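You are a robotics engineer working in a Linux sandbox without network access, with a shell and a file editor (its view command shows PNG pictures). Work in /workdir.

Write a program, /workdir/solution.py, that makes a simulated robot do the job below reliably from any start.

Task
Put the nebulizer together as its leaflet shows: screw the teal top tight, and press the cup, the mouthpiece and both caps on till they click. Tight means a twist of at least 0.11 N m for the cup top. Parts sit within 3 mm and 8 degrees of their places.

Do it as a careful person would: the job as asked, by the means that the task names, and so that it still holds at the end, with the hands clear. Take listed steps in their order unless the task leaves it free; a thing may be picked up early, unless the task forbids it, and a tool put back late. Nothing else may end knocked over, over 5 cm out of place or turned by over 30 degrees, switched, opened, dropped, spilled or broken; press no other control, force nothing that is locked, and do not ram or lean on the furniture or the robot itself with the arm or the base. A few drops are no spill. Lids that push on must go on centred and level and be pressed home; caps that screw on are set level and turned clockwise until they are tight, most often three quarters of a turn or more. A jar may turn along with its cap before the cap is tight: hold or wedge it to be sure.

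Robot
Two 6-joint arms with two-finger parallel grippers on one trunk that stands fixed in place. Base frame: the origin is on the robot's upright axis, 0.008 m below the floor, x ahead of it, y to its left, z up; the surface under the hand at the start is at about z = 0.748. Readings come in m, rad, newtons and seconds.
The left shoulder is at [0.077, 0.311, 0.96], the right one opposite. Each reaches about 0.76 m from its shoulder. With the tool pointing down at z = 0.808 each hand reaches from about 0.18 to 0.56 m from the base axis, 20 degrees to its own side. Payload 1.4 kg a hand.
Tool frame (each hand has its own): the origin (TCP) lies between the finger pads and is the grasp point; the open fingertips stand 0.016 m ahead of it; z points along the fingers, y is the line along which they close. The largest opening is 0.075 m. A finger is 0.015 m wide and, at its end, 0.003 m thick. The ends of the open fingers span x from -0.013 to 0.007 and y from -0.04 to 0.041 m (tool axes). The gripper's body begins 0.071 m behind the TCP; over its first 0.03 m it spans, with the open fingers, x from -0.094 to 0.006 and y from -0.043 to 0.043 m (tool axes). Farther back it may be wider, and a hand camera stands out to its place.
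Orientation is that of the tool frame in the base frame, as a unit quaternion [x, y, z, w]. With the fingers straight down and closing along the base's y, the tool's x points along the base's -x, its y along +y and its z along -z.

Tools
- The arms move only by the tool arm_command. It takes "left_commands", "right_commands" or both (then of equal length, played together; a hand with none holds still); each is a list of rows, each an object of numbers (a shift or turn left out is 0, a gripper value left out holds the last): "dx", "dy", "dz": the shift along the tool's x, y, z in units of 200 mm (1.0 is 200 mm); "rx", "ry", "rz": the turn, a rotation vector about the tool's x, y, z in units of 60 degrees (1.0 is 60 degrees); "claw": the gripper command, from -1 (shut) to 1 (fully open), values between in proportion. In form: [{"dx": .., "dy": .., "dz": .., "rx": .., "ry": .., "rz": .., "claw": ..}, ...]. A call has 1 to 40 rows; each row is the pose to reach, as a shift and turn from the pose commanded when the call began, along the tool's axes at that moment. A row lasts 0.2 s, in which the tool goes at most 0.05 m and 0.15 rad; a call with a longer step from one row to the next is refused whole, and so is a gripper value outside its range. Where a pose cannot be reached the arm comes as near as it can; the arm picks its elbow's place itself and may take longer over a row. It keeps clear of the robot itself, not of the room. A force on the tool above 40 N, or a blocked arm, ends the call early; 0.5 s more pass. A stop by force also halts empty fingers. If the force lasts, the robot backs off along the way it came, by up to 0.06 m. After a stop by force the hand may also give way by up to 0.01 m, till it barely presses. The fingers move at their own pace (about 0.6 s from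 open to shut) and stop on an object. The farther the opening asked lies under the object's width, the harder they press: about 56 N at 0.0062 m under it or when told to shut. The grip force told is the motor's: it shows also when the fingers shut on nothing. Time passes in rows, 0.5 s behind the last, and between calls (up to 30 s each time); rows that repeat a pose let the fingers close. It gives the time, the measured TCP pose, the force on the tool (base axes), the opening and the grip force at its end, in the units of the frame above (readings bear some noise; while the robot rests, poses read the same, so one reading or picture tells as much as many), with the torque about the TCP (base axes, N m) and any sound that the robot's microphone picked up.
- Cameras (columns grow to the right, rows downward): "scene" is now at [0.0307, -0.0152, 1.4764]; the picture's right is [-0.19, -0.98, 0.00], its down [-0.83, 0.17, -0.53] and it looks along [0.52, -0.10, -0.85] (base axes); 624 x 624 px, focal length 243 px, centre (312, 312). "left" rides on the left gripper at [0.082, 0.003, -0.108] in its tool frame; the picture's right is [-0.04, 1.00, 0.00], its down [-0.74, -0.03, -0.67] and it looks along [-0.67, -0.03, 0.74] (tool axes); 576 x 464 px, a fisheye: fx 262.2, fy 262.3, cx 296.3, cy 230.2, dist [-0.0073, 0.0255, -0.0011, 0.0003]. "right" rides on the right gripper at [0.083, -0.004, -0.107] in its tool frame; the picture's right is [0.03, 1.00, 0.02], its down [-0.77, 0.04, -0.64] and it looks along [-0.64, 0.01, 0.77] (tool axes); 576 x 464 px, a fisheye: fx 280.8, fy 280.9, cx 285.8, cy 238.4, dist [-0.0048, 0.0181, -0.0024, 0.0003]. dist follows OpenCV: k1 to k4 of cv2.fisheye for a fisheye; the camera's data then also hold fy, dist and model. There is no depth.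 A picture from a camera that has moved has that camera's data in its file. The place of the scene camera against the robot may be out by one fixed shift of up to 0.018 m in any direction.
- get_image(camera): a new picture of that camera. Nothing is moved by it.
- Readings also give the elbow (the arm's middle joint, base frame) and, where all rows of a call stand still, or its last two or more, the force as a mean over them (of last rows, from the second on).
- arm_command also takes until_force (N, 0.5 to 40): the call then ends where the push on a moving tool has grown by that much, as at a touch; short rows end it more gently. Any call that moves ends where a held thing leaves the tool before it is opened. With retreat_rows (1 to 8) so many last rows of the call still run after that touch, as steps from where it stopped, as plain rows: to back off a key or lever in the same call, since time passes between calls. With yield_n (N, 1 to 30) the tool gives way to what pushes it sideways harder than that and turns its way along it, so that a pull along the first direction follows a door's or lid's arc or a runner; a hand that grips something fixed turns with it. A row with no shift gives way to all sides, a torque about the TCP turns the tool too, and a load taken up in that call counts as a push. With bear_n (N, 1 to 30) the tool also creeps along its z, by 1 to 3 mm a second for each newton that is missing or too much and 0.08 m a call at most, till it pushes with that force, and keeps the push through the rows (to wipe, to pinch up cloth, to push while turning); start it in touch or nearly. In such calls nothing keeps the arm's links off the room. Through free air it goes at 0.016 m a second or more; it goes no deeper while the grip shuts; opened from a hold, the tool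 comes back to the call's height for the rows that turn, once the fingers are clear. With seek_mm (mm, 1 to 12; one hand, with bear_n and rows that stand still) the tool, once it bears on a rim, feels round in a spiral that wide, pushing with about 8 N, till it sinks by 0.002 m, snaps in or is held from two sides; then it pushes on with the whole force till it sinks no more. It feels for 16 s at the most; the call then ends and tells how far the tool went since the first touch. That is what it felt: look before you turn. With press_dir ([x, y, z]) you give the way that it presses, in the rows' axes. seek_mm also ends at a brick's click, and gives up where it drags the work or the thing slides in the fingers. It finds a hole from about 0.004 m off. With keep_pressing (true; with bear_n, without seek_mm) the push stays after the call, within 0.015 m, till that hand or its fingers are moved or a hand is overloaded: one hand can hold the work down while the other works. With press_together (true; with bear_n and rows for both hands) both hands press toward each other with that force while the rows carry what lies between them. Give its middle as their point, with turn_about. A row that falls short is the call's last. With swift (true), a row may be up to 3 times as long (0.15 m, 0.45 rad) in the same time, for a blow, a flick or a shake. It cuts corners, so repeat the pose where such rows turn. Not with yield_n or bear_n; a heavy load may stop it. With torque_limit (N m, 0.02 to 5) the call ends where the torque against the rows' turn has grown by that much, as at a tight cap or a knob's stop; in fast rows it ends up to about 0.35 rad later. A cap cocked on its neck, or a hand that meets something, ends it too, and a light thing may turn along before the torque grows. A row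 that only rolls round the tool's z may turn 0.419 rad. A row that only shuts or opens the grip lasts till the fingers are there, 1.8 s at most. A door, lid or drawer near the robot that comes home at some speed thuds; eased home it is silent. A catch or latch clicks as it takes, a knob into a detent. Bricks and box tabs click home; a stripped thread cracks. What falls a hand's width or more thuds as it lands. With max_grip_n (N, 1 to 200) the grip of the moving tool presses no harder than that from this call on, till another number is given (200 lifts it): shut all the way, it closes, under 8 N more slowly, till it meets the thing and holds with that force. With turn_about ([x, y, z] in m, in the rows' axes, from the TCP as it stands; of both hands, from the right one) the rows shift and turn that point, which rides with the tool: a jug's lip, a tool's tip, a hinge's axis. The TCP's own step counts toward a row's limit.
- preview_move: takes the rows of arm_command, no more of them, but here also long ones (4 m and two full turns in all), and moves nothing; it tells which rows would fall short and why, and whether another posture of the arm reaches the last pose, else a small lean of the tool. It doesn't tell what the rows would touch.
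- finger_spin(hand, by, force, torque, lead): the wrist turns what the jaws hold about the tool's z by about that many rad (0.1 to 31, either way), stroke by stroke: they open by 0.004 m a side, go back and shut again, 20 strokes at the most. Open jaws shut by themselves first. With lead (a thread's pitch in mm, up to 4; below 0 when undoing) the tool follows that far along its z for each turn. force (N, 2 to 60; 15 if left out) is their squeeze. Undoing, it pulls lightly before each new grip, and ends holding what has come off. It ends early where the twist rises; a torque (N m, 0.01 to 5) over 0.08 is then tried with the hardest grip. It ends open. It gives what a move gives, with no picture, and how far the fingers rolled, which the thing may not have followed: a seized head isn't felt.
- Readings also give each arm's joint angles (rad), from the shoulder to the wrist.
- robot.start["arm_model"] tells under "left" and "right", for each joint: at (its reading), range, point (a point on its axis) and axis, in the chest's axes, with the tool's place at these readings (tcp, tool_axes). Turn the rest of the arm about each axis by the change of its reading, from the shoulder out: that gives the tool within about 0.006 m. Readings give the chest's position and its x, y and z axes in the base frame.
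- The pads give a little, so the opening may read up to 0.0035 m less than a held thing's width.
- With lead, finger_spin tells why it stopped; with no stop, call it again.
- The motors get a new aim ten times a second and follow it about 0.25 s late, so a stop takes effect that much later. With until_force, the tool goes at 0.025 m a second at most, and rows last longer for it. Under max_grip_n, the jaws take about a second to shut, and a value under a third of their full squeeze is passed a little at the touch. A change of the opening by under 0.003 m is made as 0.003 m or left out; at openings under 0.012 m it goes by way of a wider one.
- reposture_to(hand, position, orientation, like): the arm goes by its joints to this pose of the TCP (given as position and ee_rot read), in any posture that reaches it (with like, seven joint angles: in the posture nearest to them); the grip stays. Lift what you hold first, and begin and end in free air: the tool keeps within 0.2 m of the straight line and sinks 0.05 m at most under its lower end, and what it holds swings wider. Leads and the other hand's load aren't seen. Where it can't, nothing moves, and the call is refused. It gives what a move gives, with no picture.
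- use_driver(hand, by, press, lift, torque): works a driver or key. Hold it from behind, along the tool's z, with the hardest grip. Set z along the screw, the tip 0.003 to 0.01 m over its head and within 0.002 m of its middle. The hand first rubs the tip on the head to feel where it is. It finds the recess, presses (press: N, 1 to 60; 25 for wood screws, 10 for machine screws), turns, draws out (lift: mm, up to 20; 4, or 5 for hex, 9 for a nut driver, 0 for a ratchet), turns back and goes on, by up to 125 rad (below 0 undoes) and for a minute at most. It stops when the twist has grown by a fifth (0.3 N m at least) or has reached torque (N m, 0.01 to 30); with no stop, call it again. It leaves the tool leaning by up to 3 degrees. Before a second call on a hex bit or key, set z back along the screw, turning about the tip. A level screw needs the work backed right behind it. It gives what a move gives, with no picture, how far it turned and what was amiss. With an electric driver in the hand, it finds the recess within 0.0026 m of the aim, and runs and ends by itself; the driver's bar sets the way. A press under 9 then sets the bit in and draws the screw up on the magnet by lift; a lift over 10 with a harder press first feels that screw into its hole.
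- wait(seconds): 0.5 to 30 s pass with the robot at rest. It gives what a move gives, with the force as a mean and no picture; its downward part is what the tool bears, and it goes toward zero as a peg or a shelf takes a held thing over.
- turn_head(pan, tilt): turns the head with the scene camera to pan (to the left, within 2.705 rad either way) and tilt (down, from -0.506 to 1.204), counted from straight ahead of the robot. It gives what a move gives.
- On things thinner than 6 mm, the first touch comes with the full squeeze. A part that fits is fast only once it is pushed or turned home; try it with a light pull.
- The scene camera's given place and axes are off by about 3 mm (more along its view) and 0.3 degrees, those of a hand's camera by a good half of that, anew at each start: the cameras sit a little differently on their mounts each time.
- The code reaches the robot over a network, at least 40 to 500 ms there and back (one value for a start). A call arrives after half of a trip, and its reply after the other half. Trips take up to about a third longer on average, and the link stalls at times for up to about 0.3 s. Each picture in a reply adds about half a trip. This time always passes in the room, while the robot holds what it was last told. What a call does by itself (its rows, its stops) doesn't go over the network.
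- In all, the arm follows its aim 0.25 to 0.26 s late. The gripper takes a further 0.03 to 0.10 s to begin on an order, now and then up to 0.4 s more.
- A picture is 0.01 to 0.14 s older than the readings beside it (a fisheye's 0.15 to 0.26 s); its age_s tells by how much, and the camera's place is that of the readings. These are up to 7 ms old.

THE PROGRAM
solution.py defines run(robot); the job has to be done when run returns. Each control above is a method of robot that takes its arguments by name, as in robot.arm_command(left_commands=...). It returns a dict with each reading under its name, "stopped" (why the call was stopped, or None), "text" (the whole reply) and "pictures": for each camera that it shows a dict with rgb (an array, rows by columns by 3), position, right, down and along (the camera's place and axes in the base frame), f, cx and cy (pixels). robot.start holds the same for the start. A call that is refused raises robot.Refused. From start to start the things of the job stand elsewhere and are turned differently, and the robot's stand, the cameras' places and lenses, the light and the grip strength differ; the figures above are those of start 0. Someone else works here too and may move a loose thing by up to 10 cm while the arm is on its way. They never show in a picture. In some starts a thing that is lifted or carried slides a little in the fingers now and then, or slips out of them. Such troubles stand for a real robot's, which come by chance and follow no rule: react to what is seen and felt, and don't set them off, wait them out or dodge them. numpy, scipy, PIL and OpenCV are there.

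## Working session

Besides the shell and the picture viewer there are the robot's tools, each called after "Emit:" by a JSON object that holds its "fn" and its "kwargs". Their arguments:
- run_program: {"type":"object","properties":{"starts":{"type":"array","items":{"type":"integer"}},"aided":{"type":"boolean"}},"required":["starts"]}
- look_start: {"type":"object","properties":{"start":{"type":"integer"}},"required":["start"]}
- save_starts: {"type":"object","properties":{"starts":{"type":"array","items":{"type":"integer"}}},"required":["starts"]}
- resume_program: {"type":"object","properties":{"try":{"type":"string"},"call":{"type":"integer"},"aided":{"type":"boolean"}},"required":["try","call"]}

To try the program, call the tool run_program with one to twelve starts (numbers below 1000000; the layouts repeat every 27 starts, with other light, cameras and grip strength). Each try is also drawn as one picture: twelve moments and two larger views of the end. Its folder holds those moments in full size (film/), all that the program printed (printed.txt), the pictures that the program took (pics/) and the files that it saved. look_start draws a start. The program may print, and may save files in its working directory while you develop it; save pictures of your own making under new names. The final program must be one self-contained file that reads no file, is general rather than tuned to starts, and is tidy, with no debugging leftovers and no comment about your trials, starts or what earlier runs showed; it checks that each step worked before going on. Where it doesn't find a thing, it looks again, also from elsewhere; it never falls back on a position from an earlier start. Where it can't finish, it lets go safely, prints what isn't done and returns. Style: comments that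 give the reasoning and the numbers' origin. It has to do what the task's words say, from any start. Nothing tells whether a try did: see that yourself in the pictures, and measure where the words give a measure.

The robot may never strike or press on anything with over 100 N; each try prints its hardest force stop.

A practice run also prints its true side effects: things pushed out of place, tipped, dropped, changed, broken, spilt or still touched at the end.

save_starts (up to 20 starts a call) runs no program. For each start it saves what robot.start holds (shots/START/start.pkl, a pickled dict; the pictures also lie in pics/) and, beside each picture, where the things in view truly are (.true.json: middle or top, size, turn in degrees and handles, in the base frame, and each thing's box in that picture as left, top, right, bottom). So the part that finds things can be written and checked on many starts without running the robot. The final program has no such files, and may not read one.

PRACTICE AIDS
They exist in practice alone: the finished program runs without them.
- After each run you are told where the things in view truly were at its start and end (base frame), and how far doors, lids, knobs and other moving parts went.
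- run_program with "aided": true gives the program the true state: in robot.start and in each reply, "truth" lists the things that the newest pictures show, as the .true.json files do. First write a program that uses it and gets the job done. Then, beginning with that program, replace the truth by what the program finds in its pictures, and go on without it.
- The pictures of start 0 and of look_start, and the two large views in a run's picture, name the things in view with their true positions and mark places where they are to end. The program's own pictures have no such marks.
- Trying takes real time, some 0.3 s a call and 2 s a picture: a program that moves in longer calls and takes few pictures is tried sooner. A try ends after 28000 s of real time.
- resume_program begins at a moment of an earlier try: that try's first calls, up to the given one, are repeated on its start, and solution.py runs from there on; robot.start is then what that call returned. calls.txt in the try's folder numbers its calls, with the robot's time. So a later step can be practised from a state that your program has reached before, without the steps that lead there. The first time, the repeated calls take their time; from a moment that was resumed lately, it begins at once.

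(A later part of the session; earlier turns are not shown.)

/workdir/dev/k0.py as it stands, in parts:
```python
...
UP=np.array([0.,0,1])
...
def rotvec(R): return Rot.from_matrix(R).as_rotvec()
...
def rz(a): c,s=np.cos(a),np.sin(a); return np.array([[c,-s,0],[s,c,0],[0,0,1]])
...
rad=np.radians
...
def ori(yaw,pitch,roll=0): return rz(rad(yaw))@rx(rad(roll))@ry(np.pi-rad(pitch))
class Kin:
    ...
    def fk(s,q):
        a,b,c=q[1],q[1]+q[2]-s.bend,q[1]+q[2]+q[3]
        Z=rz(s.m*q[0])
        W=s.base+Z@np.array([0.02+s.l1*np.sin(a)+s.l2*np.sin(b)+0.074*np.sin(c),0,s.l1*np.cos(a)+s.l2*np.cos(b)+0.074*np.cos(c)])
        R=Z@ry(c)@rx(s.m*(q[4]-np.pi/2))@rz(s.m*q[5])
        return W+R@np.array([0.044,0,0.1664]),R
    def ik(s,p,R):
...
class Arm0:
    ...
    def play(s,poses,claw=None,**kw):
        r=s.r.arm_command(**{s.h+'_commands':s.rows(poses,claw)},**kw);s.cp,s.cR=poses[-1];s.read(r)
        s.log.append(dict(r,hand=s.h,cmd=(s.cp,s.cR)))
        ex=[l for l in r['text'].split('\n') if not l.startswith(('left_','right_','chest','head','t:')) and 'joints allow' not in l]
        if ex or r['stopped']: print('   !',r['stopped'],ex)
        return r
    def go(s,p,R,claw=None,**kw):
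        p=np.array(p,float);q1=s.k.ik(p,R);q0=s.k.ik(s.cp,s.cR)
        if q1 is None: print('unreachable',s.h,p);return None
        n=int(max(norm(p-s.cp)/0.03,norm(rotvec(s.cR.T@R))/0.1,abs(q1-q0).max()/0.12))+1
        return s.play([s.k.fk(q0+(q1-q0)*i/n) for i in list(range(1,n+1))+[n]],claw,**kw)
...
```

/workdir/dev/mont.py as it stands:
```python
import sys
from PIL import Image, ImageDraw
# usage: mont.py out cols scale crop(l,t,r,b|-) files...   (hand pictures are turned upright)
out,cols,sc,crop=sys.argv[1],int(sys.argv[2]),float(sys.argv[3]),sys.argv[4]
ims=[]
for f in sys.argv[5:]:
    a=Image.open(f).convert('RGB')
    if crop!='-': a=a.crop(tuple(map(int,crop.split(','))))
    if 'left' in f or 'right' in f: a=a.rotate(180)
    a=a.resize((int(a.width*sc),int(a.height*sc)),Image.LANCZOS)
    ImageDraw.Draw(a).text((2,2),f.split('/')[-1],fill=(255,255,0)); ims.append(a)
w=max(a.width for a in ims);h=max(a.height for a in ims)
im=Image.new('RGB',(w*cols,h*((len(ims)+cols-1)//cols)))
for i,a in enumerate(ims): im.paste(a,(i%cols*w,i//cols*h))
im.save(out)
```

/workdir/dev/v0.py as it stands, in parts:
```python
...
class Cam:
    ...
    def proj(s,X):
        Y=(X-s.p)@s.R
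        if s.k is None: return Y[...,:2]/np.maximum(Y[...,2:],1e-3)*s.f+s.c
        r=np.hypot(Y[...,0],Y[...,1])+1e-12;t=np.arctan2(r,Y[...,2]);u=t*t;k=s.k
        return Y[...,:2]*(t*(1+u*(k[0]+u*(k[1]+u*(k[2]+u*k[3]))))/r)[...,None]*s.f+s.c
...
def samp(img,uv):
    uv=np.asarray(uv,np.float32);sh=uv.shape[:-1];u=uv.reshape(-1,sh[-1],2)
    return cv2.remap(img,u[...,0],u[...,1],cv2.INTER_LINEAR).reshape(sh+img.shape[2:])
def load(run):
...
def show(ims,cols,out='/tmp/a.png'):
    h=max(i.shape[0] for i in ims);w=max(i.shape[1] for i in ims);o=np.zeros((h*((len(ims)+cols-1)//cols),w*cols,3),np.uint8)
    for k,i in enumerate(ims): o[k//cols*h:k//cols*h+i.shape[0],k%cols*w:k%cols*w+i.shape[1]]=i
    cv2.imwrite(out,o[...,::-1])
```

Emit:
{"fn": "run_program", "kwargs": {"starts": [24,13,5], "aided": true}}

```text
start 24: the program ran to its end; ended at 127 s after 78 calls; force stops 0; side effects: neb base is still touched; picture: runs/006_start24/film.png
truly, at the start (base frame, m): nebulizer compressor middle [0.555, 0.002, 0.779], turned -91.0 degrees; air filter middle [0.497, 0.191, 0.756], turned -30.0 degrees; saline vial middle [0.519, 0.238, 0.768], turned 2.0 degrees; mist baffle middle [0.529, 0.165, 0.766], turned 165.0 degrees; filter cap middle [0.495, 0.265, 0.759], turned 48.0 degrees; medicine cup middle [0.527, -0.205, 0.763], turned 50.0 degrees; cup top middle [0.507, -0.288, 0.764], turned -65.0 degrees; mouthpiece middle [0.572, -0.267, 0.768], turned -176.0 degrees; valve cap middle [0.564, -0.191, 0.751], turned 46.0 degrees; nebulizer cup tray middle [0.531, -0.251, 0.749], turned -84.0 degrees; nebulizer filter tray middle [0.528, 0.212, 0.748], turned -86.0 degrees
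truly, at the end (base frame, m): nebulizer compressor middle [0.555, 0.002, 0.779], turned -91.0 degrees; air filter middle [0.497, 0.191, 0.756], turned -30.0 degrees; saline vial middle [0.519, 0.238, 0.768], turned 2.0 degrees; mist baffle middle [0.529, 0.165, 0.766], turned 165.0 degrees; filter cap middle [0.495, 0.265, 0.759], turned 48.0 degrees; medicine cup middle [0.527, -0.205, 0.763], turned 50.0 degrees; cup top middle [0.507, -0.288, 0.764], turned -65.0 degrees; mouthpiece middle [0.572, -0.267, 0.768], turned -176.0 degrees; valve cap middle [0.564, -0.191, 0.751], turned 46.0 degrees; nebulizer filter tray middle [0.528, 0.212, 0.748], turned -86.0 degrees; nebulizer leaflet middle [0.805, 0.03, 0.872], turned -85.0 degrees; nebulizer cup tray middle [0.531, -0.251, 0.749], turned -84.0 degrees

start 13: the program ran to its end; ended at 148 s after 78 calls; force stops 1, the hardest at 40 N; side effects: none; picture: runs/006_start13/film.png
truly, at the start (base frame, m): nebulizer compressor middle [0.509, 0.035, 0.787], turned -91.0 degrees; air filter middle [0.487, 0.255, 0.763], turned -88.0 degrees; saline vial middle [0.566, 0.304, 0.776], turned -166.0 degrees; mist baffle middle [0.55, 0.266, 0.773], turned -169.0 degrees; filter cap middle [0.51, 0.316, 0.766], turned 115.0 degrees; medicine cup middle [0.462, -0.161, 0.779], turned -65.0 degrees; cup top middle [0.466, -0.315, 0.767], turned 4.0 degrees; mouthpiece middle [0.543, -0.21, 0.775], turned 171.0 degrees; valve cap middle [0.571, -0.125, 0.758], turned -77.0 degrees; nebulizer cup tray middle [0.509, -0.183, 0.757], turned -99.0 degrees; nebulizer filter tray middle [0.522, 0.278, 0.755], turned -79.0 degrees
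truly, at the end (base frame, m): nebulizer compressor middle [0.509, 0.035, 0.787], turned -91.0 degrees; air filter middle [0.487, 0.255, 0.763], turned -88.0 degrees; saline vial middle [0.566, 0.304, 0.776], turned -166.0 degrees; mist baffle middle [0.55, 0.266, 0.773], turned -169.0 degrees; filter cap middle [0.51, 0.316, 0.766], turned 115.0 degrees; medicine cup middle [0.462, -0.161, 0.779], turned -65.0 degrees; cup top middle [0.466, -0.315, 0.767], turned 4.0 degrees; mouthpiece middle [0.543, -0.21, 0.775], turned 171.0 degrees; nebulizer leaflet middle [0.769, 0.027, 0.879], turned -92.0 degrees; nebulizer filter tray middle [0.522, 0.278, 0.755], turned -79.0 degrees; nebulizer cup tray middle [0.509, -0.183, 0.757], turned -99.0 degrees

start 5: the program ran to its end; ended at 131 s after 74 calls; force stops 0; side effects: neb base is still touched; picture: runs/006_start5/film.png
truly, at the start (base frame, m): nebulizer compressor middle [0.551, -0.011, 0.771], turned -89.0 degrees; air filter middle [0.44, 0.179, 0.748], turned -72.0 degrees; saline vial middle [0.445, 0.247, 0.76], turned 65.0 degrees; mist baffle middle [0.483, 0.19, 0.758], turned 110.0 degrees; filter cap middle [0.416, 0.277, 0.751], turned 5.0 degrees; medicine cup middle [0.52, -0.179, 0.764], turned -137.0 degrees; cup top middle [0.565, -0.333, 0.752], turned -76.0 degrees; mouthpiece middle [0.586, -0.208, 0.749], turned -177.0 degrees; valve cap middle [0.592, -0.139, 0.744], turned 167.0 degrees; nebulizer filter tray middle [0.461, 0.228, 0.741], turned -72.0 degrees; nebulizer cup tray middle [0.56, -0.212, 0.742], turned -78.0 degrees
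truly, at the end (base frame, m): nebulizer compressor middle [0.551, -0.011, 0.771], turned -89.0 degrees; air filter middle [0.44, 0.179, 0.748], turned -72.0 degrees; saline vial middle [0.445, 0.247, 0.76], turned 65.0 degrees; mist baffle middle [0.483, 0.19, 0.758], turned 110.0 degrees; filter cap middle [0.416, 0.277, 0.751], turned 5.0 degrees; medicine cup middle [0.52, -0.179, 0.764], turned -137.0 degrees; cup top middle [0.565, -0.333, 0.752], turned -76.0 degrees; valve cap middle [0.592, -0.139, 0.744], turned 167.0 degrees; nebulizer leaflet middle [0.791, 0.055, 0.865], turned -85.0 degrees; nebulizer cup tray middle [0.56, -0.212, 0.742], turned -78.0 degrees; nebulizer filter tray middle [0.461, 0.228, 0.741], turned -72.0 degrees; grey wash basket middle [0.674, 0.519, 0.783], turned -76.0 degrees
```

```bash
cd /workdir; cat runs/006_start24/printed.txt | sed 's/  */ /g' | cut -c1-400; cd runs/006_start24/pics;  python3 /workdir/dev/mont.py /tmp/a.png 3 1 - $(ls *left.png | sed -n '2,5p;7,8p')
```

```text
unreachable right [ 0.36 -0.08 0.86]
0.02 [ 0.0012 0.002 -0.0116] [ 0.2 -0.5394 0.2893] [-0.0018 0.0092 0.0124 -0.0122 0.0025 0.0059] [0.2, -0.2, 0.9] None [0.0, 0.06, 0.01] 101.5
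0.03 [ 0.0016 0.0023 -0.0204] [ 0.3338 -0.6164 0.3136] [-0.0008 0.0123 0.0139 -0.0107 0.0025 0.0059] [-0.3, 0.2, 1.8] None [-0.01, 0.04, 0.03] 102.5
0.04 [ 0.0015 0.0018 -0.0313] [ 0.2283 -0.6448 0.2803] [-0.0008 0.0115 0.0092 -0.0093 0.0025 0.0059] [0.8, 0.0, 0.7] None [0.0, 0.06, 0.01] 103.6
0.05 [ 0.002 0.0023 -0.0341] [ 0.4768 -0.7274 0.3664] [-0.0008 0.021 0.0214 -0.027 0.0025 0.0059] [-0.2, -0.4, 5.6] None [0.03, 0.02, -0.01] 104.6
0.06 [ 0.0021 0.0024 -0.0347] [ 0.3994 -0.8611 0.3241] [-0.0008 0.0346 0.0317 -0.0519 0.0015 0.0059] [-2.5, -1.2, 10.1] None [-0.09, 0.01, -0.01] 105.7
0.07 [ 0.0021 0.0028 -0.0356] [ 0.4275 -0.9663 0.3151] [-0.0018 0.0552 0.032 -0.0668 0.0015 0.0059] [-2.3, -1.0, 13.3] None [-0.13, 0.12, 0.03] 106.7
0.08 [ 0.0022 0.0025 -0.0363] [ 0.4275 -0.9663 0.3151] [-0.0018 0.0708 0.0405 -0.0909 0.0015 0.0059] [-4.8, -3.7, 14.9] None [-0.13, 0.15, -0.01] 107.8
0.08 [ 0.0021 0.0025 -0.0363] [ 0.4275 -0.9663 0.3151] [-0.0018 0.0708 0.0405 -0.0909 0.0015 0.0059] [-5.0, -3.3, 16.1] [-5.22, -3.1, 15.31] [-0.13, 0.17, 0.0] 108.8
0.06 [ 0.0022 0.0024 -0.0347] [ 0.4275 -0.9663 0.3151] [-0.0018 0.0396 0.0217 -0.0409 0.0015 0.0059] [-4.4, -2.5, 8.5] None [-0.11, 0.14, 0.05] 109.9
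0.04 [ 0.002 0.0022 -0.033 ] [ 0.4275 -0.9663 0.3151] [-0.0008 0.0115 -0.0038 0.0097 0.0015 0.0059] [-1.0, -0.3, 0.5] None [-0.02, 0.0, 0.01] 110.9
0 [-0.0043 -0.0019 -0.0167] [-0.9486 1.3687 0.3533] [-0.0008 -0.024 -0.0124 0.0068 0.0025 0.0059] [-0.2, 0.4, -0.8] None [0.05, -0.02, 0.04] 112.2
5 [ 0.0014 0.0022 -0.0337] [ 0.3712 -0.7557 0.3331] [1.5, -0.1, 3.5] [0.87, 0.53, 1.17] [-0.02, 0.05, -0.04] 115.8
15 [ 0.0014 0.0024 -0.0362] [ 0.3994 -0.8611 0.3241] [-7.7, -3.6, 14.5] [-3.85, -2.34, 12.65] [-0.14, 0.2, 0.03] 119.7
25 [ 0.0049 0.0047 -0.0388] [ 1.0588 -1.9224 0.314 ] [-11.9, -6.8, 22.5] [-10.37, -6.22, 21.3] [-0.2, 0.33, 0.02] 123.6
[ 0.005 0.0048 -0.0371] [ 1.0588 -1.9224 0.314 ] [-7.3, -5.1, 19.0] None [-0.25, 0.26, 0.0] 124.8
[ 0.0046 0.0051 -0.0358] [ 1.1642 -1.894 0.3473] [-4.1, -3.5, 11.7] None [-0.08, 0.16, 0.01] 125.9
[ 0.0046 0.0044 -0.0343] [ 1.0588 -1.9224 0.314 ] [-2.9, -1.8, 4.4] None [-0.1, 0.05, -0.01] 126.9
 
```

View /tmp/a.png

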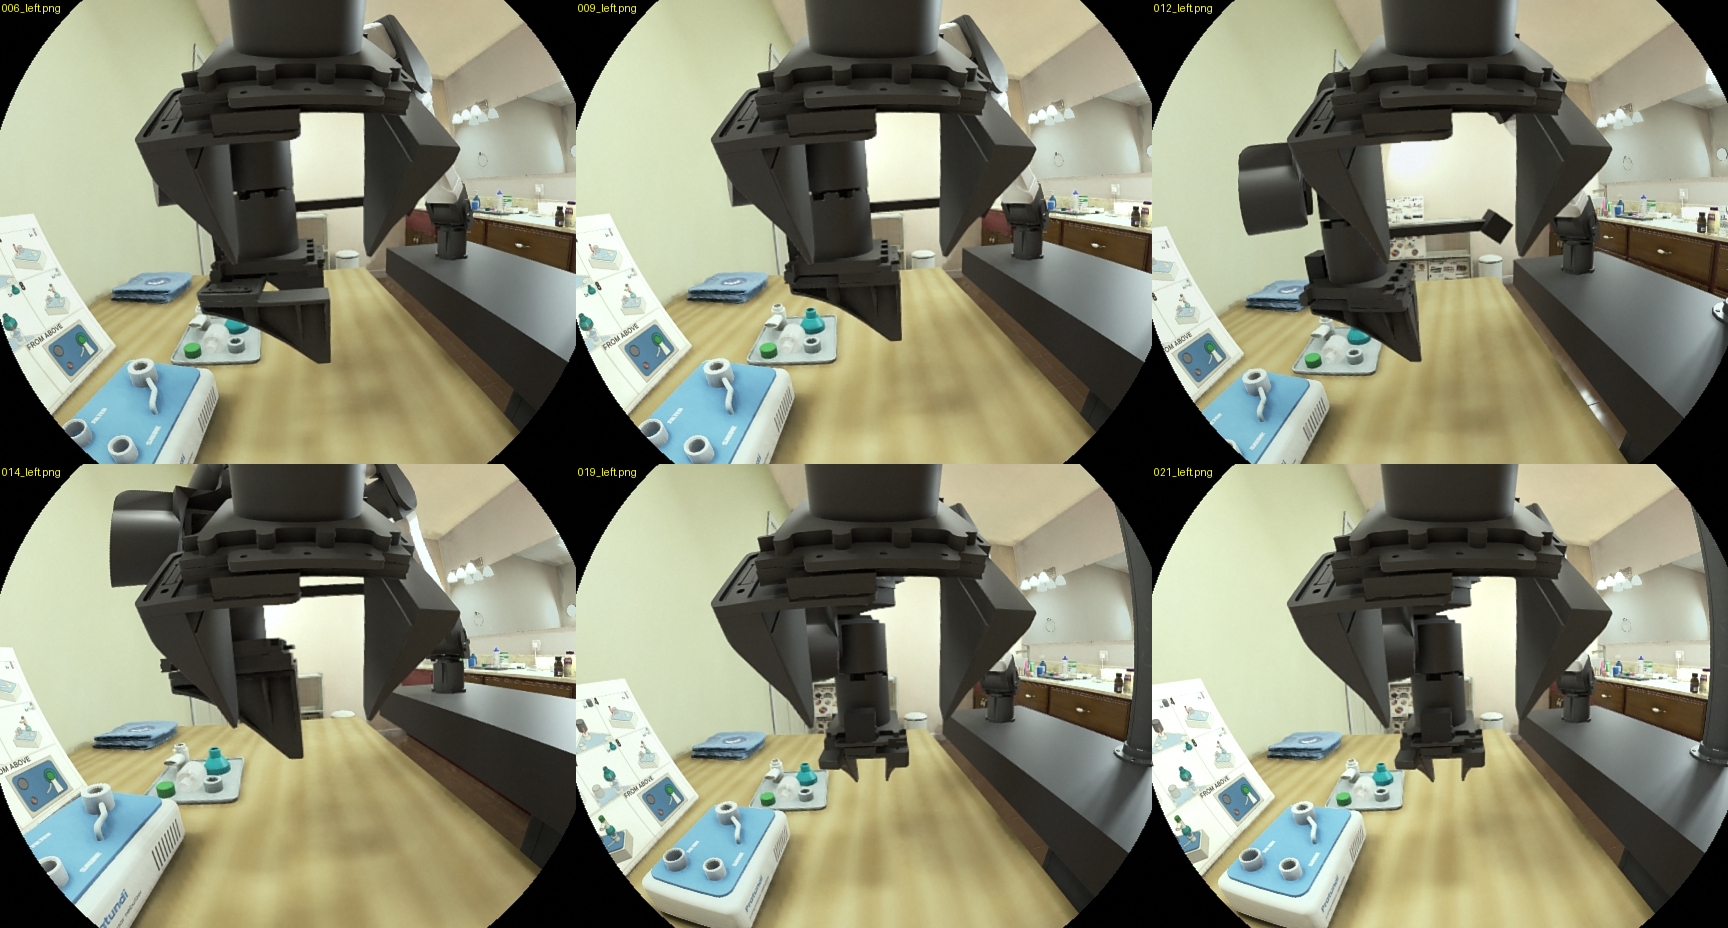

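```bash
cd /workdir/dev; grep -B1 -A1 '!' ../runs/006_start13/printed.txt | cut -c1-500; cat > an2.py <<'EOF'
from v0 import *
def jac(k,q):
    p,R=k.fk(q);return np.array([np.r_[k.fk(q+1e-6*e)[0]-p,rotvec(k.fk(q+1e-6*e)[1]@R.T)]/1e-6 for e in np.eye(6)]).T
for run in('006_start24','006_start13','006_start5','005_start2'):
    log,V,T=load(run);X=[];Y=[]
    L=[r for r in log if 'cmd' in r]
    for i,r in enumerate(L[:-6]):
        h=r['hand'];k=Kin(h);q=np.delete(r[h+'_joint angles'],2);qc=k.ik(*r['cmd'])
        if r['stopped']: print(i,h,r['cmd'][0],r[h+'_position'],r[h+'_contact_force']);break
        X.append(qc-q);Y.append(-jac(k,q).T@np.r_[r[h+'_contact_force'],r[h+'_torque']])
    X=np.array(X);Y=np.array(Y);K=(X*Y).sum(0)/(X*X).sum(0);print(run,K,(Y-X*K).std(0))
    if run=='006_start24':
        for x,y in list(zip(X,Y))[-9:]: print(x*100,y)
log,V,T=load('006_start24');ims=[]
for v in [v for v in V if v.name=='left'][:4]:
    p=np.array(v.r['right_position']);R=Rot.from_quat(v.r['right_ee_rot']).as_matrix()
    x,z=np.meshgrid(np.arange(-130,120,.33),np.arange(-170,40,.33));y=v.r['right_gripper_width']/2*1e3+3+0*x
    im=samp(v.rgb,v.proj(np.stack([x,y,z],-1)*1e-3@R.T+p));im=(255*(im/255.)**.6).astype(np.uint8)
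    for a in range(-130,120,10): cv2.line(im,(int((a+130)/.33),0),(int((a+130)/.33),999),(255,0,0) if a%50==0 else (0,160,255))
    for a in range(-170,40,10): cv2.line(im,(0,int((a+170)/.33)),(999,int((a+170)/.33)),(255,0,0) if a%50==0 else (0,160,255))
    ims.append(im)
show(ims,2)
EOF
python3 an2.py
```

```text
25 [ 0.0577  0.0422 -0.043 ] [ 11.3125 -14.9488  -0.5235] [-0.4, -0.2, 12.1] [-7.55, -5.25, 17.7] [0.03, -0.11, -0.01] 143.9
   ! stopped in row 1 (right hand): the force on the tool passed its limit at 40 N (the readings are from after the stop); the commanded pose is now the measured one ['stops so far: 1, the hardest at 40 N', 'stopped in row 1 (right hand): the force on the tool passed its limit at 40 N (the readings are from after the stop); the commanded pose is now the measured one']
[ 0.0708  0.0485 -0.0342] [ 13.7181 -18.4209  -1.3497] [-1.2, -0.1, -0.4] None [0.01, -0.08, -0.02] 145.5
   ! None ['stops so far: 1, the hardest at 40 N']
[ 0.0604  0.0398 -0.0346] [ 12.2159 -16.6533  -1.4099] [2.0, 1.4, -1.1] None [-0.02, -0.05, -0.04] 146.7
   ! None ['stops so far: 1, the hardest at 40 N']
[ 0.0554  0.0363 -0.0125] [ 12.3641 -16.7707  -1.3574] [2.0, 2.3, -0.8] None [0.0, -0.04, -0.01] 148.1
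006_start24 [31.93 89.92 81.93 -3.48  3.4   6.8 ] [0.23 1.17 0.56 0.56 0.1  0.06]
[-0.08  1.15  0.92 -0.93  0.25  0.59] [ 0.24  0.43  0.39  0.17 -0.04  0.01]
[-0.08  2.1   2.14 -2.7   0.25  0.59] [ 0.14  3.08  1.83  0.5  -0.03 -0.02]
[-0.08  3.46  3.17 -5.19  0.15  0.59] [-0.19  5.22  2.64  0.4  -0.03  0.03]
[-0.18  5.52  3.2  -6.68  0.15  0.59] [-0.27  6.94  3.73  0.7   0.01  0.04]
[-0.18  7.08  4.05 -9.09  0.15  0.59] [ 0.3   7.32  3.21  0.06 -0.16  0.05]
[-0.18  7.08  4.05 -9.09  0.15  0.59] [ 0.03  7.99  3.62  0.18 -0.07  0.03]
[-0.18  3.96  2.17 -4.09  0.15  0.59] [-0.22  3.9   1.3  -0.39  0.04  0.05]
[-0.08  1.15 -0.38  0.97  0.15  0.59] [-0.18  0.13 -0.13 -0.18  0.04  0.01]
[-0.08 -2.4  -1.24  0.68  0.25  0.59] [-0.29 -0.39 -0.22 -0.02  0.12 -0.  ]
006_start13 [ 6.38 55.42 34.94 -1.27  4.09  6.25] [0.24 0.71 0.7  0.57 0.09 0.06]
006_start5 [13.09 57.86 66.19  0.7  -1.98  6.54] [0.25 0.79 0.61 0.58 0.09 0.06]
005_start2 [ 14.45 -11.45  40.33 -32.59   0.22   7.62] [0.27 0.41 0.67 0.64 0.09 0.08]
```

View /tmp/a.png

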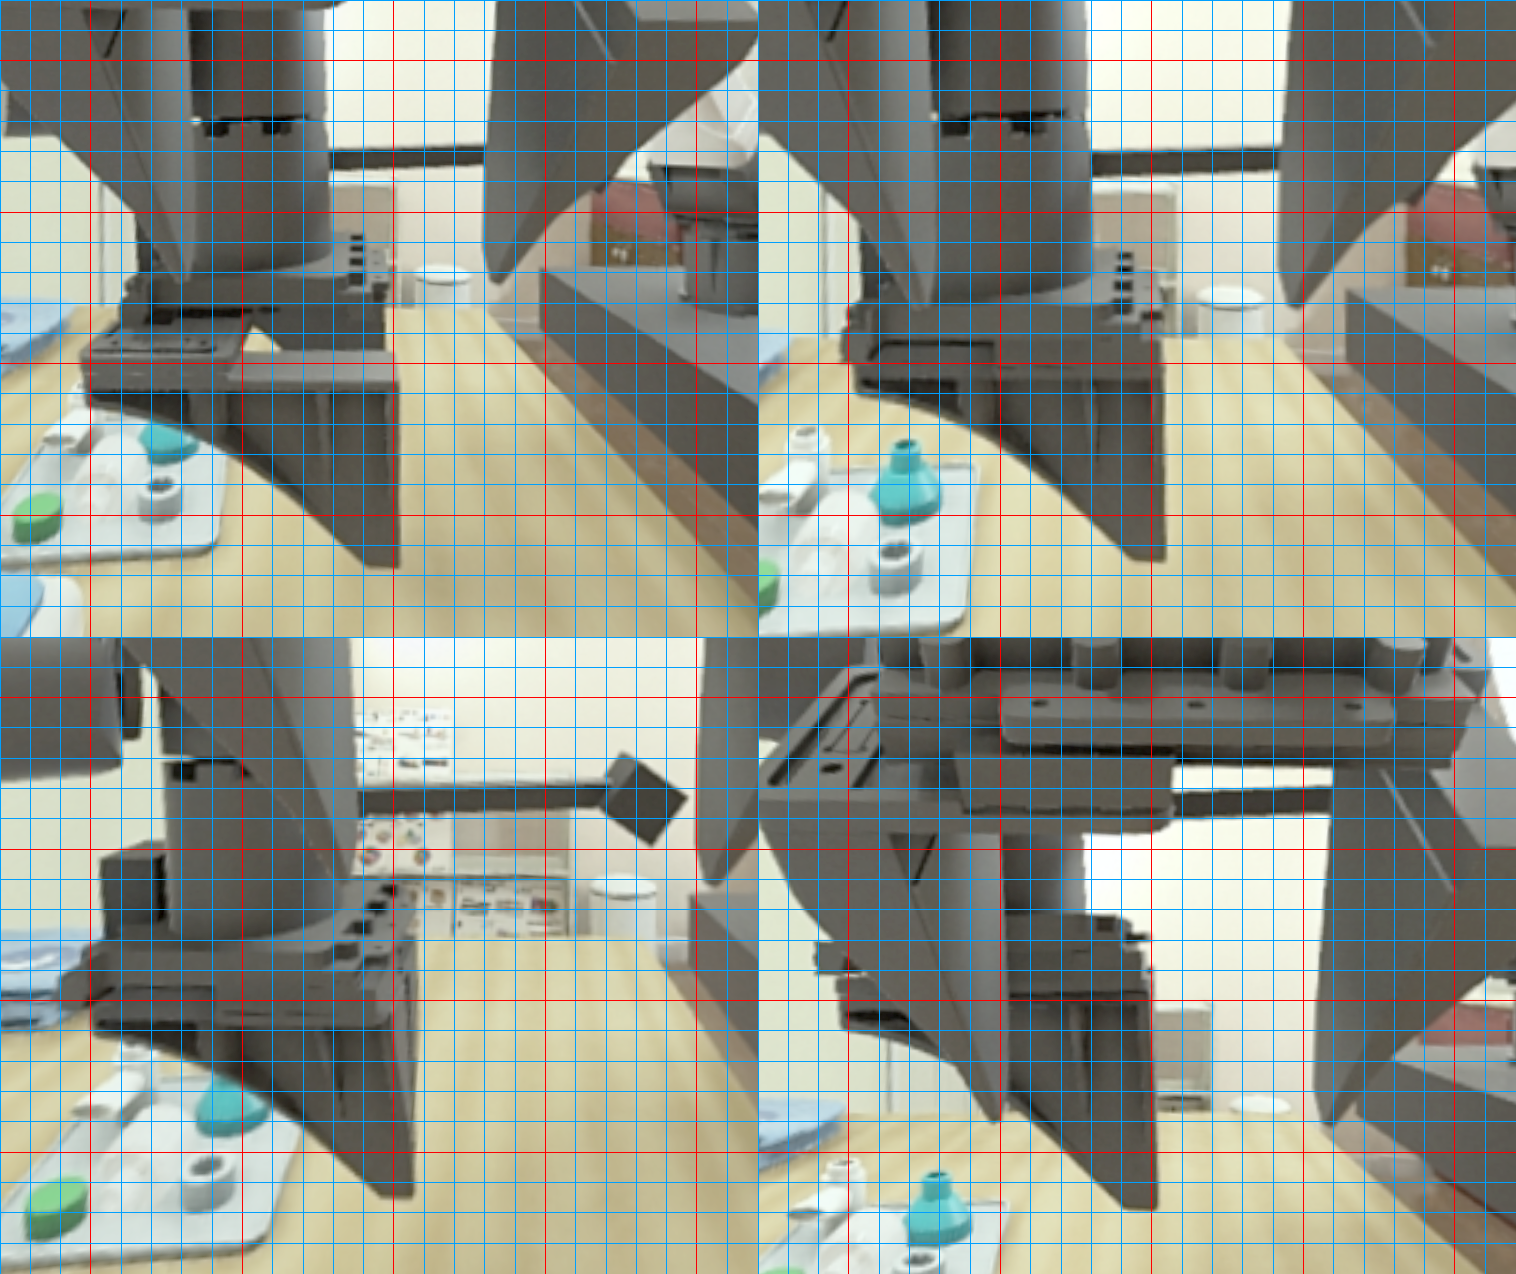

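```bash
cd /workdir/dev; cat > an3.py <<'EOF'
from v0 import *
def jac(k,q):
    p,R=k.fk(q);return np.array([np.r_[k.fk(q+1e-6*e)[0]-p,rotvec(k.fk(q+1e-6*e)[1]@R.T)]/1e-6 for e in np.eye(6)]).T
for run in('006_start24','006_start13','006_start5','005_start2','005_start24'):
    log,V,T=load(run);X=[];Y=[];D=[]
    L=[r for r in log if 'cmd' in r]
    for i,r in enumerate(L[:-6]):
        h=r['hand'];k=Kin(h);q=k.ik(np.array(r[h+'_position']),Rot.from_quat(r[h+'_ee_rot']).as_matrix());qc=k.ik(*r['cmd'])
        if h=='left' or q is None: continue
        A=-np.linalg.inv(jac(k,q).T);X.append(np.c_[A*(qc-q),A[:,:3]]);Y.append(np.r_[r[h+'_contact_force'],r[h+'_torque']]);D.append(qc-q)
    X=np.array(X);Y=np.array(Y);K=np.linalg.lstsq(X[:,:3].reshape(-1,9),Y[:,:3].ravel())[0];print(run,K,(Y-X@K).std(0))
    if run in('006_start24','006_start13'):
        for x,y,d in list(zip(X,Y,D))[-14:]: print(d*100,x@np.r_[80,80,80,10,10,10,0,0,0],y)
EOF
python3 an3.py; cat ../runs/006_start13/printed.txt ../runs/006_start5/printed.txt| sed 's/  */ /g' | cut -c1-150
```

```text
006_start24 [-23.44  60.06   7.46  30.84  61.48 -29.11   0.11  -0.02   0.04] [2.28 0.78 1.11 0.65 1.01 0.1 ]
[-0.17 -0.61  0.24  0.23  1.01  0.63] [ 2.6  -0.67  0.64  0.26  0.54  0.04] [ 1.1  -0.6   0.3  -0.01  0.    0.02]
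[ 0.03  1.17 -0.7  -0.71  0.39  0.81] [-9.25 -6.32 -2.09  1.44 -2.2   0.15] [-3.1  -2.6  -0.1   0.04  0.03  0.01]
[-0.12  1.02  0.71 -0.45  0.24  0.64] [ 1.03  0.76  2.25 -0.32  0.46  0.05] [ 0.8  -0.3   1.   -0.03  0.04  0.  ]
[-0.21  0.85  1.42 -1.28 -0.01  0.37] [ 5.98  4.27  3.54 -1.2   1.75 -0.03] [ 0.2  -0.2   0.9   0.    0.06  0.01]
[-0.17  1.08  1.41 -1.26  0.14  0.37] [ 5.19  3.65  3.55 -1.06  1.58 -0.01] [-0.3   0.2   1.8  -0.01  0.04  0.03]
[-0.16  1.17  0.9  -0.89 -0.04  0.43] [ 1.75  1.39  2.69 -0.51  0.7   0.  ] [0.8  0.   0.7  0.   0.06 0.01]
[-0.09  2.24  1.71 -2.43  0.32  0.45] [ 3.77  2.53  5.34 -0.97  1.52  0.02] [-0.2  -0.4   5.6   0.03  0.02 -0.01]
[-0.17  3.76  2.71 -4.82  0.03  0.46] [ 5.55  3.93  8.95 -1.61  2.44 -0.03] [-2.5  -1.2  10.1  -0.09  0.01 -0.01]
[-0.26  5.36  3.42 -6.94 -0.07  0.41] [ 5.36  4.01 12.19 -1.91  2.88 -0.06] [-2.3  -1.   13.3  -0.13  0.12  0.03]
[-0.2   7.06  4.09 -9.31 -0.04  0.46] [ 4.82  3.55 15.58 -2.13  3.26 -0.06] [-4.8  -3.7  14.9  -0.13  0.15 -0.01]
[-0.21  7.1   4.01 -9.28 -0.04  0.45] [ 4.27  3.22 15.53 -2.05  3.14 -0.06] [-5.   -3.3  16.1  -0.13  0.17  0.  ]
[-0.18  3.88  2.41 -4.45 -0.03  0.47] [ 3.34  2.5   8.59 -1.26  1.89 -0.02] [-4.4  -2.5   8.5  -0.11  0.14  0.05]
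[-0.17  1.23 -0.2   0.81 -0.02  0.48] [-5.27 -3.24  0.81  0.69 -1.17  0.06] [-1.   -0.3   0.5  -0.02  0.    0.01]
[-0.1  -2.23 -1.49  0.83  0.22  0.47] [-2.06 -1.29 -4.65  0.56 -0.92  0.07] [-0.2   0.4  -0.8   0.05 -0.02  0.04]
006_start13 [ 12.11  23.16  -1.19  25.27  30.1  -19.74   0.05   0.27  -0.12] [2.04 1.25 1.73 0.36 0.57 0.08]
[-0.86 -1.15  1.75 -0.42  0.7   0.13] [ 9.75 -1.    5.7   0.47  2.06 -0.02] [ 1.9  -0.2   1.    0.02  0.   -0.01]
[-0.18  0.76 -0.3  -0.58  0.52  0.1 ] [-3.97 -3.01 -0.55  0.69 -0.86  0.09] [-5.3  -4.1  -0.3   0.   -0.04  0.02]
[-0.29  0.78  1.41 -1.46  0.28 -0.04] [ 4.86  4.68  3.84 -1.28  1.58 -0.13] [-0.1   1.4   1.3  -0.02  0.03  0.02]
[-0.31  0.95  1.4  -1.98  0.42 -0.12] [ 4.33  4.29  3.8  -1.21  1.51 -0.12] [ 0.6  -0.6   0.6  -0.02  0.03  0.04]
[-0.31  0.98  1.73 -2.17  0.35 -0.09] [ 5.89  5.6   4.26 -1.54  1.91 -0.16] [-0.2  -1.2   1.5   0.    0.01  0.02]
[-0.29  0.94  1.56 -1.95  0.3  -0.26] [ 5.09  4.92  3.72 -1.34  1.67 -0.16] [ 0.1  -0.4   1.4   0.01  0.02  0.02]
[-0.32  2.04  2.13 -2.77  0.11 -0.33] [ 5.11  5.07  5.87 -1.55  1.92 -0.2 ] [-0.1  -0.1   2.5  -0.01  0.04  0.01]
[-0.21  3.61  2.76 -3.74  0.35 -0.14] [ 4.41  4.22  8.72 -1.6   2.11 -0.15] [-0.1  -0.5   5.8  -0.03  0.08  0.01]
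[-0.34  4.96  3.58 -4.5   0.32 -0.28] [ 4.83  4.92 11.5  -1.96  2.54 -0.21] [-2.4  -2.5   7.   -0.04  0.1   0.05]
[-0.4   6.4   3.91 -4.04  0.28 -0.05] [ 2.6   3.16 13.42 -1.71  2.23 -0.16] [-3.1  -2.3   8.6  -0.06  0.11  0.04]
[-0.45  6.3   4.   -3.84  0.12 -0.24] [ 3.16  3.77 13.35 -1.82  2.33 -0.21] [-3.3  -2.2   9.1  -0.06  0.09  0.03]
[-0.39  2.98  2.26  1.22  0.15 -0.19] [ 2.23  2.71  5.86 -0.83  0.99 -0.11] [-2.6  -1.7   5.5  -0.03  0.06  0.04]
[-0.3  -0.04  1.1   2.35 -0.05 -0.21] [ 4.3   4.22  0.64 -0.78  0.85 -0.12] [-0.9  -1.2   0.8   0.04 -0.03  0.01]
[-0.15 -2.49  0.02 -0.52  0.15 -0.11] [ 6.88  6.03 -1.96 -1.24  1.48 -0.14] [-0.3  -1.4  -1.8  -0.03 -0.04 -0.01]
006_start5 [-13.72  47.62  33.24   3.04 128.21  -6.43  -0.01   0.2    0.1 ] [1.87 0.88 1.3  0.62 0.54 0.18]
005_start2 [-20.59  27.34   5.59 -26.     8.87  36.35   0.01   0.01  -0.05] [1.55 1.11 0.97 0.25 0.36 0.18]
005_start24 [-14.11  42.35  -3.44  -0.17  11.75   5.62  -0.    -0.1    0.02] [1.64 0.99 0.86 0.25 0.44 0.15]
unreachable right [ 0.36 -0.08 0.86]
0.02 [-0.001 0.0024 -0.0121] [ 0.3225 -0.0183 0.2578] [-0.003 0.0093 0.0127 -0.0194 0.0039 -0.0021] [0.6, -0.6, 0.6] None [-0.02, 0.03, 0.04] 118.0
0.03 [-0.0003 0.0028 -0.021 ] [ 0.3507 -0.1239 0.2488] [-0.003 0.0102 0.0189 -0.0204 0.0039 -0.0021] [-0.2, -1.2, 1.5] None [0.0, 0.01, 0.02] 119.2
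0.04 [-0.0001 0.0028 -0.0316] [ 0.3841 -0.115 0.1433] [-0.003 0.0082 0.0171 -0.0196 0.0039 -0.0021] [0.1, -0.4, 1.4] None [0.01, 0.02, 0.02] 120.6
0.05 [ 0.0012 0.0037 -0.0346] [ 0.645 -0.5334 0.0636] [-0.003 0.0213 0.0194 -0.026 0.0019 -0.0021] [-0.1, -0.1, 2.5] None [-0.01, 0.04, 0.01] 121.9
0.06 [ 0.0031 0.0049 -0.035 ] [ 1.1213 -1.0432 0.1754] [-0.003 0.0364 0.027 -0.0357 0.0019 -0.0021] [-0.1, -0.5, 5.8] None [-0.03, 0.08, 0.01] 123.2
0.07 [ 0.0051 0.0075 -0.0357] [ 1.6591 -1.6497 0.1728] [-0.003 0.0496 0.0358 -0.0446 0.0019 -0.0021] [-2.4, -2.5, 7.0] None [-0.04, 0.1, 0.05] 124.5
0.08 [ 0.0086 0.0106 -0.0362] [ 2.3897 -2.6908 0.3015] [-0.005 0.0628 0.0408 -0.0418 -0.0001 -0.0021] [-3.1, -2.3, 8.6] None [-0.06, 0.11, 0.04] 125.8
0.08 [ 0.009 0.011 -0.0362] [ 2.4511 -2.7873 0.187 ] [-0.005 0.0628 0.0408 -0.0388 -0.0001 -0.0021] [-3.3, -2.2, 9.1] [-3.36, -2.38, 9.97] [-0.06, 0.0
0.06 [ 0.0092 0.0108 -0.0347] [ 2.4511 -2.7873 0.187 ] [-0.005 0.0294 0.023 0.0133 -0.0001 -0.0021] [-2.6, -1.7, 5.5] None [-0.03, 0.06, 0.04] 128.4
0.04 [ 0.0055 0.0067 -0.034 ] [ 1.2766 -1.49 0.0624] [-0.003 -0.0008 0.0101 0.0244 0.0019 -0.0021] [-0.9, -1.2, 0.8] None [0.04, -0.03, 0.01] 129.7
0 [-0.0035 -0.0014 -0.0138] [-0.9962 1.3911 0.0804] [-0.001 -0.0237 -0.0016 -0.004 0.0019 -0.0001] [-0.3, -1.4, -1.8] None [-0.03, -0.04, -0.01] 131.1
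5 [ 0.0011 0.0027 -0.0345] [ 0.6731 -0.6388 0.0546] [-2.0, -2.5, 3.0] [0.75, 0.77, 1.41] [0.01, 0.02, 0.01] 135.0
15 [ 0.0145 0.0137 -0.0367] [ 3.4987 -4.3101 0.1874] [-4.6, -3.3, 12.3] [-3.68, -2.59, 10.88] [-0.11, 0.12, -0.03] 139.4
25 [ 0.0577 0.0422 -0.043 ] [ 11.3125 -14.9488 -0.5235] [-0.4, -0.2, 12.1] [-7.55, -5.25, 17.7] [0.03, -0.11, -0.01] 143.9
 ! stopped in row 1 (right hand): the force on the tool passed its limit at 40 N (the readings are from after the stop); the commanded pose is now the
[ 0.0708 0.0485 -0.0342] [ 13.7181 -18.4209 -1.3497] [-1.2, -0.1, -0.4] None [0.01, -0.08, -0.02] 145.5
 ! None ['stops so far: 1, the hardest at 40 N']
[ 0.0604 0.0398 -0.0346] [ 12.2159 -16.6533 -1.4099] [2.0, 1.4, -1.1] None [-0.02, -0.05, -0.04] 146.7
 ! None ['stops so far: 1, the hardest at 40 N']
[ 0.0554 0.0363 -0.0125] [ 12.3641 -16.7707 -1.3574] [2.0, 2.3, -0.8] None [0.0, -0.04, -0.01] 148.1
 
unreachable right [ 0.36 -0.08 0.86]
unreachable right [ 0.6202 -0.1493 0.832 ]
unreachable right [ 0.6132 -0.1178 0.832 ]
0.02 [ 0.0009 0.002 -0.0129] [ 0.2 -0.5394 0.2893] [-0.002 0.0088 0.0072 -0.007 -0.0013 0.0018] [2.1, 1.9, 1.0] None [-0.04, 0.04, 0.04] 103.3
0.03 [ 0.0008 0.0023 -0.0215] [ 0.2616 -0.636 0.1748] [-0.004 0.0137 0.0061 -0.0078 -0.0013 0.0018] [-1.0, 0.0, 1.7] None [0.01, 0.05, 0.0] 104.5
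0.04 [ 0.0013 0.0025 -0.0315] [ 0.2616 -0.636 0.1748] [-0.004 0.0117 0.0081 -0.0088 -0.0013 0.0018] [-0.2, 0.7, 0.0] None [0.01, 0.01, 0.02] 105.6
0.05 [ 0.0031 0.0037 -0.0325] [ 0.4891 -1.0629 0.2007] [-0.004 0.0258 0.0163 -0.021 -0.0013 0.0018] [-2.1, -1.2, 4.0] None [-0.05, 0.08, 0.01] 106.8
0.06 [ 0.0046 0.0052 -0.0328] [ 0.8875 -1.7059 0.2702] [-0.004 0.0409 0.0236 -0.0295 -0.0013 0.0018] [-1.1, -0.7, 6.1] None [-0.06, 0.09, 0.01] 108.0
0.07 [ 0.0081 0.007 -0.0333] [ 1.5244 -2.5487 0.1726] [-0.004 0.056 0.0281 -0.0311 -0.0013 0.0018] [-3.3, -1.4, 7.2] None [-0.07, 0.13, 0.02] 109.1
0.08 [ 0.0117 0.0096 -0.0336] [ 2.0503 -3.5334 0.1382] [-0.004 0.07 0.0319 -0.0289 -0.0013 0.0018] [-3.4, -2.0, 10.2] None [-0.1, 0.16, 0.01] 110.3
0.08 [ 0.0118 0.0097 -0.0336] [ 2.0503 -3.5334 0.1382] [-0.004 0.07 0.0319 -0.0279 -0.0013 0.0018] [-3.7, -2.4, 10.5] [-3.51, -2.11, 10.3] [-0.1, 0.16
0.06 [ 0.0119 0.0093 -0.0322] [ 2.078 -3.6379 0.1292] [-0.004 0.0359 0.0166 0.0215 -0.0013 0.0018] [-1.1, -0.1, 6.5] None [-0.09, 0.12, 0.01] 112.7
0.04 [ 0.0097 0.0083 -0.0309] [ 1.69 -2.8784 0.3129] [-0.004 0.0047 0.0011 0.0522 -0.0013 0.0018] [0.8, 1.0, 0.3] None [0.01, -0.03, 0.0] 113.8
0 [-0.004 -0.0004 -0.0129] [-0.863 1.051 0.3263] [-0.004 -0.0204 -0.0078 0.0042 -0.0013 0.0018] [2.5, 1.9, -1.1] None [0.04, -0.01, 0.0] 115.2
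5 [ 0.0019 0.0034 -0.032 ] [ 0.4609 -0.9577 0.2096] [0.2, 0.4, 1.3] [0.61, 0.16, 1.51] [-0.02, 0.05, 0.06] 119.0
15 [ 0.0161 0.0119 -0.0338] [ 2.8531 -4.7063 0.1808] [-6.0, -3.2, 12.7] [-4.23, -2.48, 11.02] [-0.1, 0.19, -0.04] 123.2
25 [ 0.0443 0.0301 -0.0354] [ 7.2609 -11.6113 0.1759] [-8.1, -5.6, 19.2] [-9.58, -5.93, 19.32] [-0.14, 0.19, 0.01] 127.4
[ 0.0556 0.036 -0.0373] [ 8.8835 -14.8491 -0.0682] [1.9, 1.2, 11.1] None [-0.03, 0.01, -0.03] 128.9
[ 0.0537 0.0336 -0.035 ] [ 8.6446 -14.3844 -0.1226] [6.9, 4.3, 5.6] None [0.07, -0.1, 0.0] 130.1
[ 0.0427 0.0237 -0.0313] [ 6.256 -11.2767 -0.5191] [5.2, 2.9, 4.9] None [-0.01, -0.09, -0.03] 131.3
 
```

```bash
cd /workdir/dev; cat > run_head.py <<'EOF'
def run(robot):
    np.set_printoptions(precision=2,suppress=True,linewidth=200)
    log=[robot.start]
    try: body(robot,log)
    finally: pickle.dump(log,open('log.pkl','wb')); print(' '*2500)
EOF
cat > e3.py <<'EOF'
def jac(k,q):
    p,R=k.fk(q);return np.array([np.r_[k.fk(q+1e-6*e)[0]-p,rotvec(k.fk(q+1e-6*e)[1]@R.T)]/1e-6 for e in np.eye(6)]).T
def body(robot,log):
    A={h:Arm0(robot,h,log) for h in('left','right')};L,a=A['left'],A['right']
    T={t['name']:t for t in robot.start['truth']}
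    c=np.array(T['nebulizer compressor']['centre']);z0=T['nebulizer compressor']['foot_top_z'][0]
    for h,b in A.items(): b.go([0.3,-0.4*b.k.m,0.98],ori(0,0))
    R=ori(30,35);p=c+[-0.01,0.01,0];p[2]=z0+0.14
    a.go(p+[0,0,.05],R,claw=-1);a.go(p,R);rng=np.random.default_rng(0)
    def rep(tag):
        print(tag,'dp',(a.p-a.cp)*1e3,'dq',(a.k.ik(a.p,a.R)-a.k.ik(a.cp,a.cR))*1e3)
    db=np.array([.005,.02,.016,.012,.009,.007])
    for amp,hold in((0,1),(1.2,1),(2,1),(1.3,2)):
        for i in range(6):
            t=p+rng.uniform(-.004,.004,3);q=a.k.ik(t,R);n=18 if amp else 1
            a.play([a.k.fk(q+db*[1,1,-1,1,1,1]*amp*(-1)**j*(1-0.8*j/n)) for j in range(n) for _ in range(hold)]+[(t,R)]);rep(f'dither {amp} {hold}')
    for d in([0,1,0],[1,0,0],[0,0,-1]):
        d=rz(rad(30))@d;p0=a.p.copy()
        for i in range(10):
            a.play([(a.cp+d*0.001,R)]);print('step',i+1,rz(rad(-30))@(a.p-p0)*1e3,end='; ')
        print()
    for yaw in(30,85):
      R=ori(yaw,35)
      for kw in(10,40):
        p[2]=z0+0.105;a.go(p,R)
        r=a.play([(p-UP*0.002*i,R) for i in range(1,30)],until_force=4);print(r['stopped'])
        a.cp,a.cR=a.p.copy(),a.R.copy();p0,R0=a.cp,a.cR;q=a.k.ik(p0,R0);J=jac(a.k,q);tip=R0@[0.007,0,0.016]
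        for F in(0,4,8,14,20,0):
            f=-UP*F;r=a.go(*a.k.fk(q+J.T@np.r_[f,np.cross(tip,f)]/[80,80,80,kw,kw,kw]))
            if r is None: continue
            print(yaw,kw,F,(a.p-p0)*1e3,np.degrees(rotvec(a.R@R0.T)),r['right_contact_force'],r['right_torque'],(a.k.ik(a.cp,a.cR)-a.q)*1e3)
            if r['stopped']: a.cp,a.cR=a.p.copy(),a.R.copy();break
        a.go(p,R)
EOF
cat k0.py run_head.py e3.py > ../solution.py
```

```text
(no output)
```

Emit:
{"fn": "run_program", "kwargs": {"starts": [13,5], "aided": true}}

```text
start 13: the program ran to its end; ended at 222 s after 94 calls; force stops 0; side effects: none; picture: runs/007_start13/film.png
truly, at the start (base frame, m): nebulizer compressor middle [0.509, 0.035, 0.787], turned -91.0 degrees; air filter middle [0.487, 0.255, 0.763], turned -88.0 degrees; saline vial middle [0.566, 0.304, 0.776], turned -166.0 degrees; mist baffle middle [0.55, 0.266, 0.773], turned -169.0 degrees; filter cap middle [0.51, 0.316, 0.766], turned 115.0 degrees; medicine cup middle [0.462, -0.161, 0.779], turned -65.0 degrees; cup top middle [0.466, -0.315, 0.767], turned 4.0 degrees; mouthpiece middle [0.543, -0.21, 0.775], turned 171.0 degrees; valve cap middle [0.571, -0.125, 0.758], turned -77.0 degrees; nebulizer cup tray middle [0.509, -0.183, 0.757], turned -99.0 degrees; nebulizer filter tray middle [0.522, 0.278, 0.755], turned -79.0 degrees
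truly, at the end (base frame, m): nebulizer compressor middle [0.596, 0.052, 0.787], turned -92.0 degrees; air filter middle [0.487, 0.255, 0.763], turned -88.0 degrees; saline vial middle [0.566, 0.304, 0.776], turned -166.0 degrees; mist baffle middle [0.55, 0.266, 0.773], turned -169.0 degrees; filter cap middle [0.51, 0.316, 0.766], turned 115.0 degrees; medicine cup middle [0.462, -0.161, 0.779], turned -65.0 degrees; cup top middle [0.466, -0.315, 0.767], turned 4.0 degrees; mouthpiece middle [0.543, -0.21, 0.775], turned 171.0 degrees; valve cap middle [0.571, -0.125, 0.758], turned -77.0 degrees; nebulizer cup tray middle [0.509, -0.183, 0.757], turned -99.0 degrees; nebulizer filter tray middle [0.522, 0.278, 0.755], turned -79.0 degrees; nebulizer leaflet middle [0.769, 0.027, 0.879], turned -92.0 degrees

start 5: the program ran to its end; ended at 202 s after 94 calls; force stops 0; side effects: none; picture: runs/007_start5/film.png
truly, at the start (base frame, m): nebulizer compressor middle [0.551, -0.011, 0.771], turned -89.0 degrees; air filter middle [0.44, 0.179, 0.748], turned -72.0 degrees; saline vial middle [0.445, 0.247, 0.76], turned 65.0 degrees; mist baffle middle [0.483, 0.19, 0.758], turned 110.0 degrees; filter cap middle [0.416, 0.277, 0.751], turned 5.0 degrees; medicine cup middle [0.52, -0.179, 0.764], turned -137.0 degrees; cup top middle [0.565, -0.333, 0.752], turned -76.0 degrees; mouthpiece middle [0.586, -0.208, 0.749], turned -177.0 degrees; valve cap middle [0.592, -0.139, 0.744], turned 167.0 degrees; nebulizer filter tray middle [0.461, 0.228, 0.741], turned -72.0 degrees; nebulizer cup tray middle [0.56, -0.212, 0.742], turned -78.0 degrees
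truly, at the end (base frame, m): nebulizer compressor middle [0.551, -0.011, 0.771], turned -89.0 degrees; air filter middle [0.44, 0.179, 0.748], turned -72.0 degrees; saline vial middle [0.445, 0.247, 0.76], turned 65.0 degrees; mist baffle middle [0.483, 0.19, 0.758], turned 110.0 degrees; filter cap middle [0.416, 0.277, 0.751], turned 5.0 degrees; medicine cup middle [0.52, -0.179, 0.764], turned -137.0 degrees; cup top middle [0.565, -0.333, 0.752], turned -76.0 degrees; mouthpiece middle [0.586, -0.208, 0.749], turned -177.0 degrees; valve cap middle [0.592, -0.139, 0.744], turned 167.0 degrees; nebulizer cup tray middle [0.56, -0.212, 0.742], turned -78.0 degrees; nebulizer leaflet middle [0.791, 0.055, 0.865], turned -85.0 degrees; nebulizer filter tray middle [0.461, 0.228, 0.741], turned -72.0 degrees; grey wash basket middle [0.674, 0.519, 0.783], turned -76.0 degrees
```

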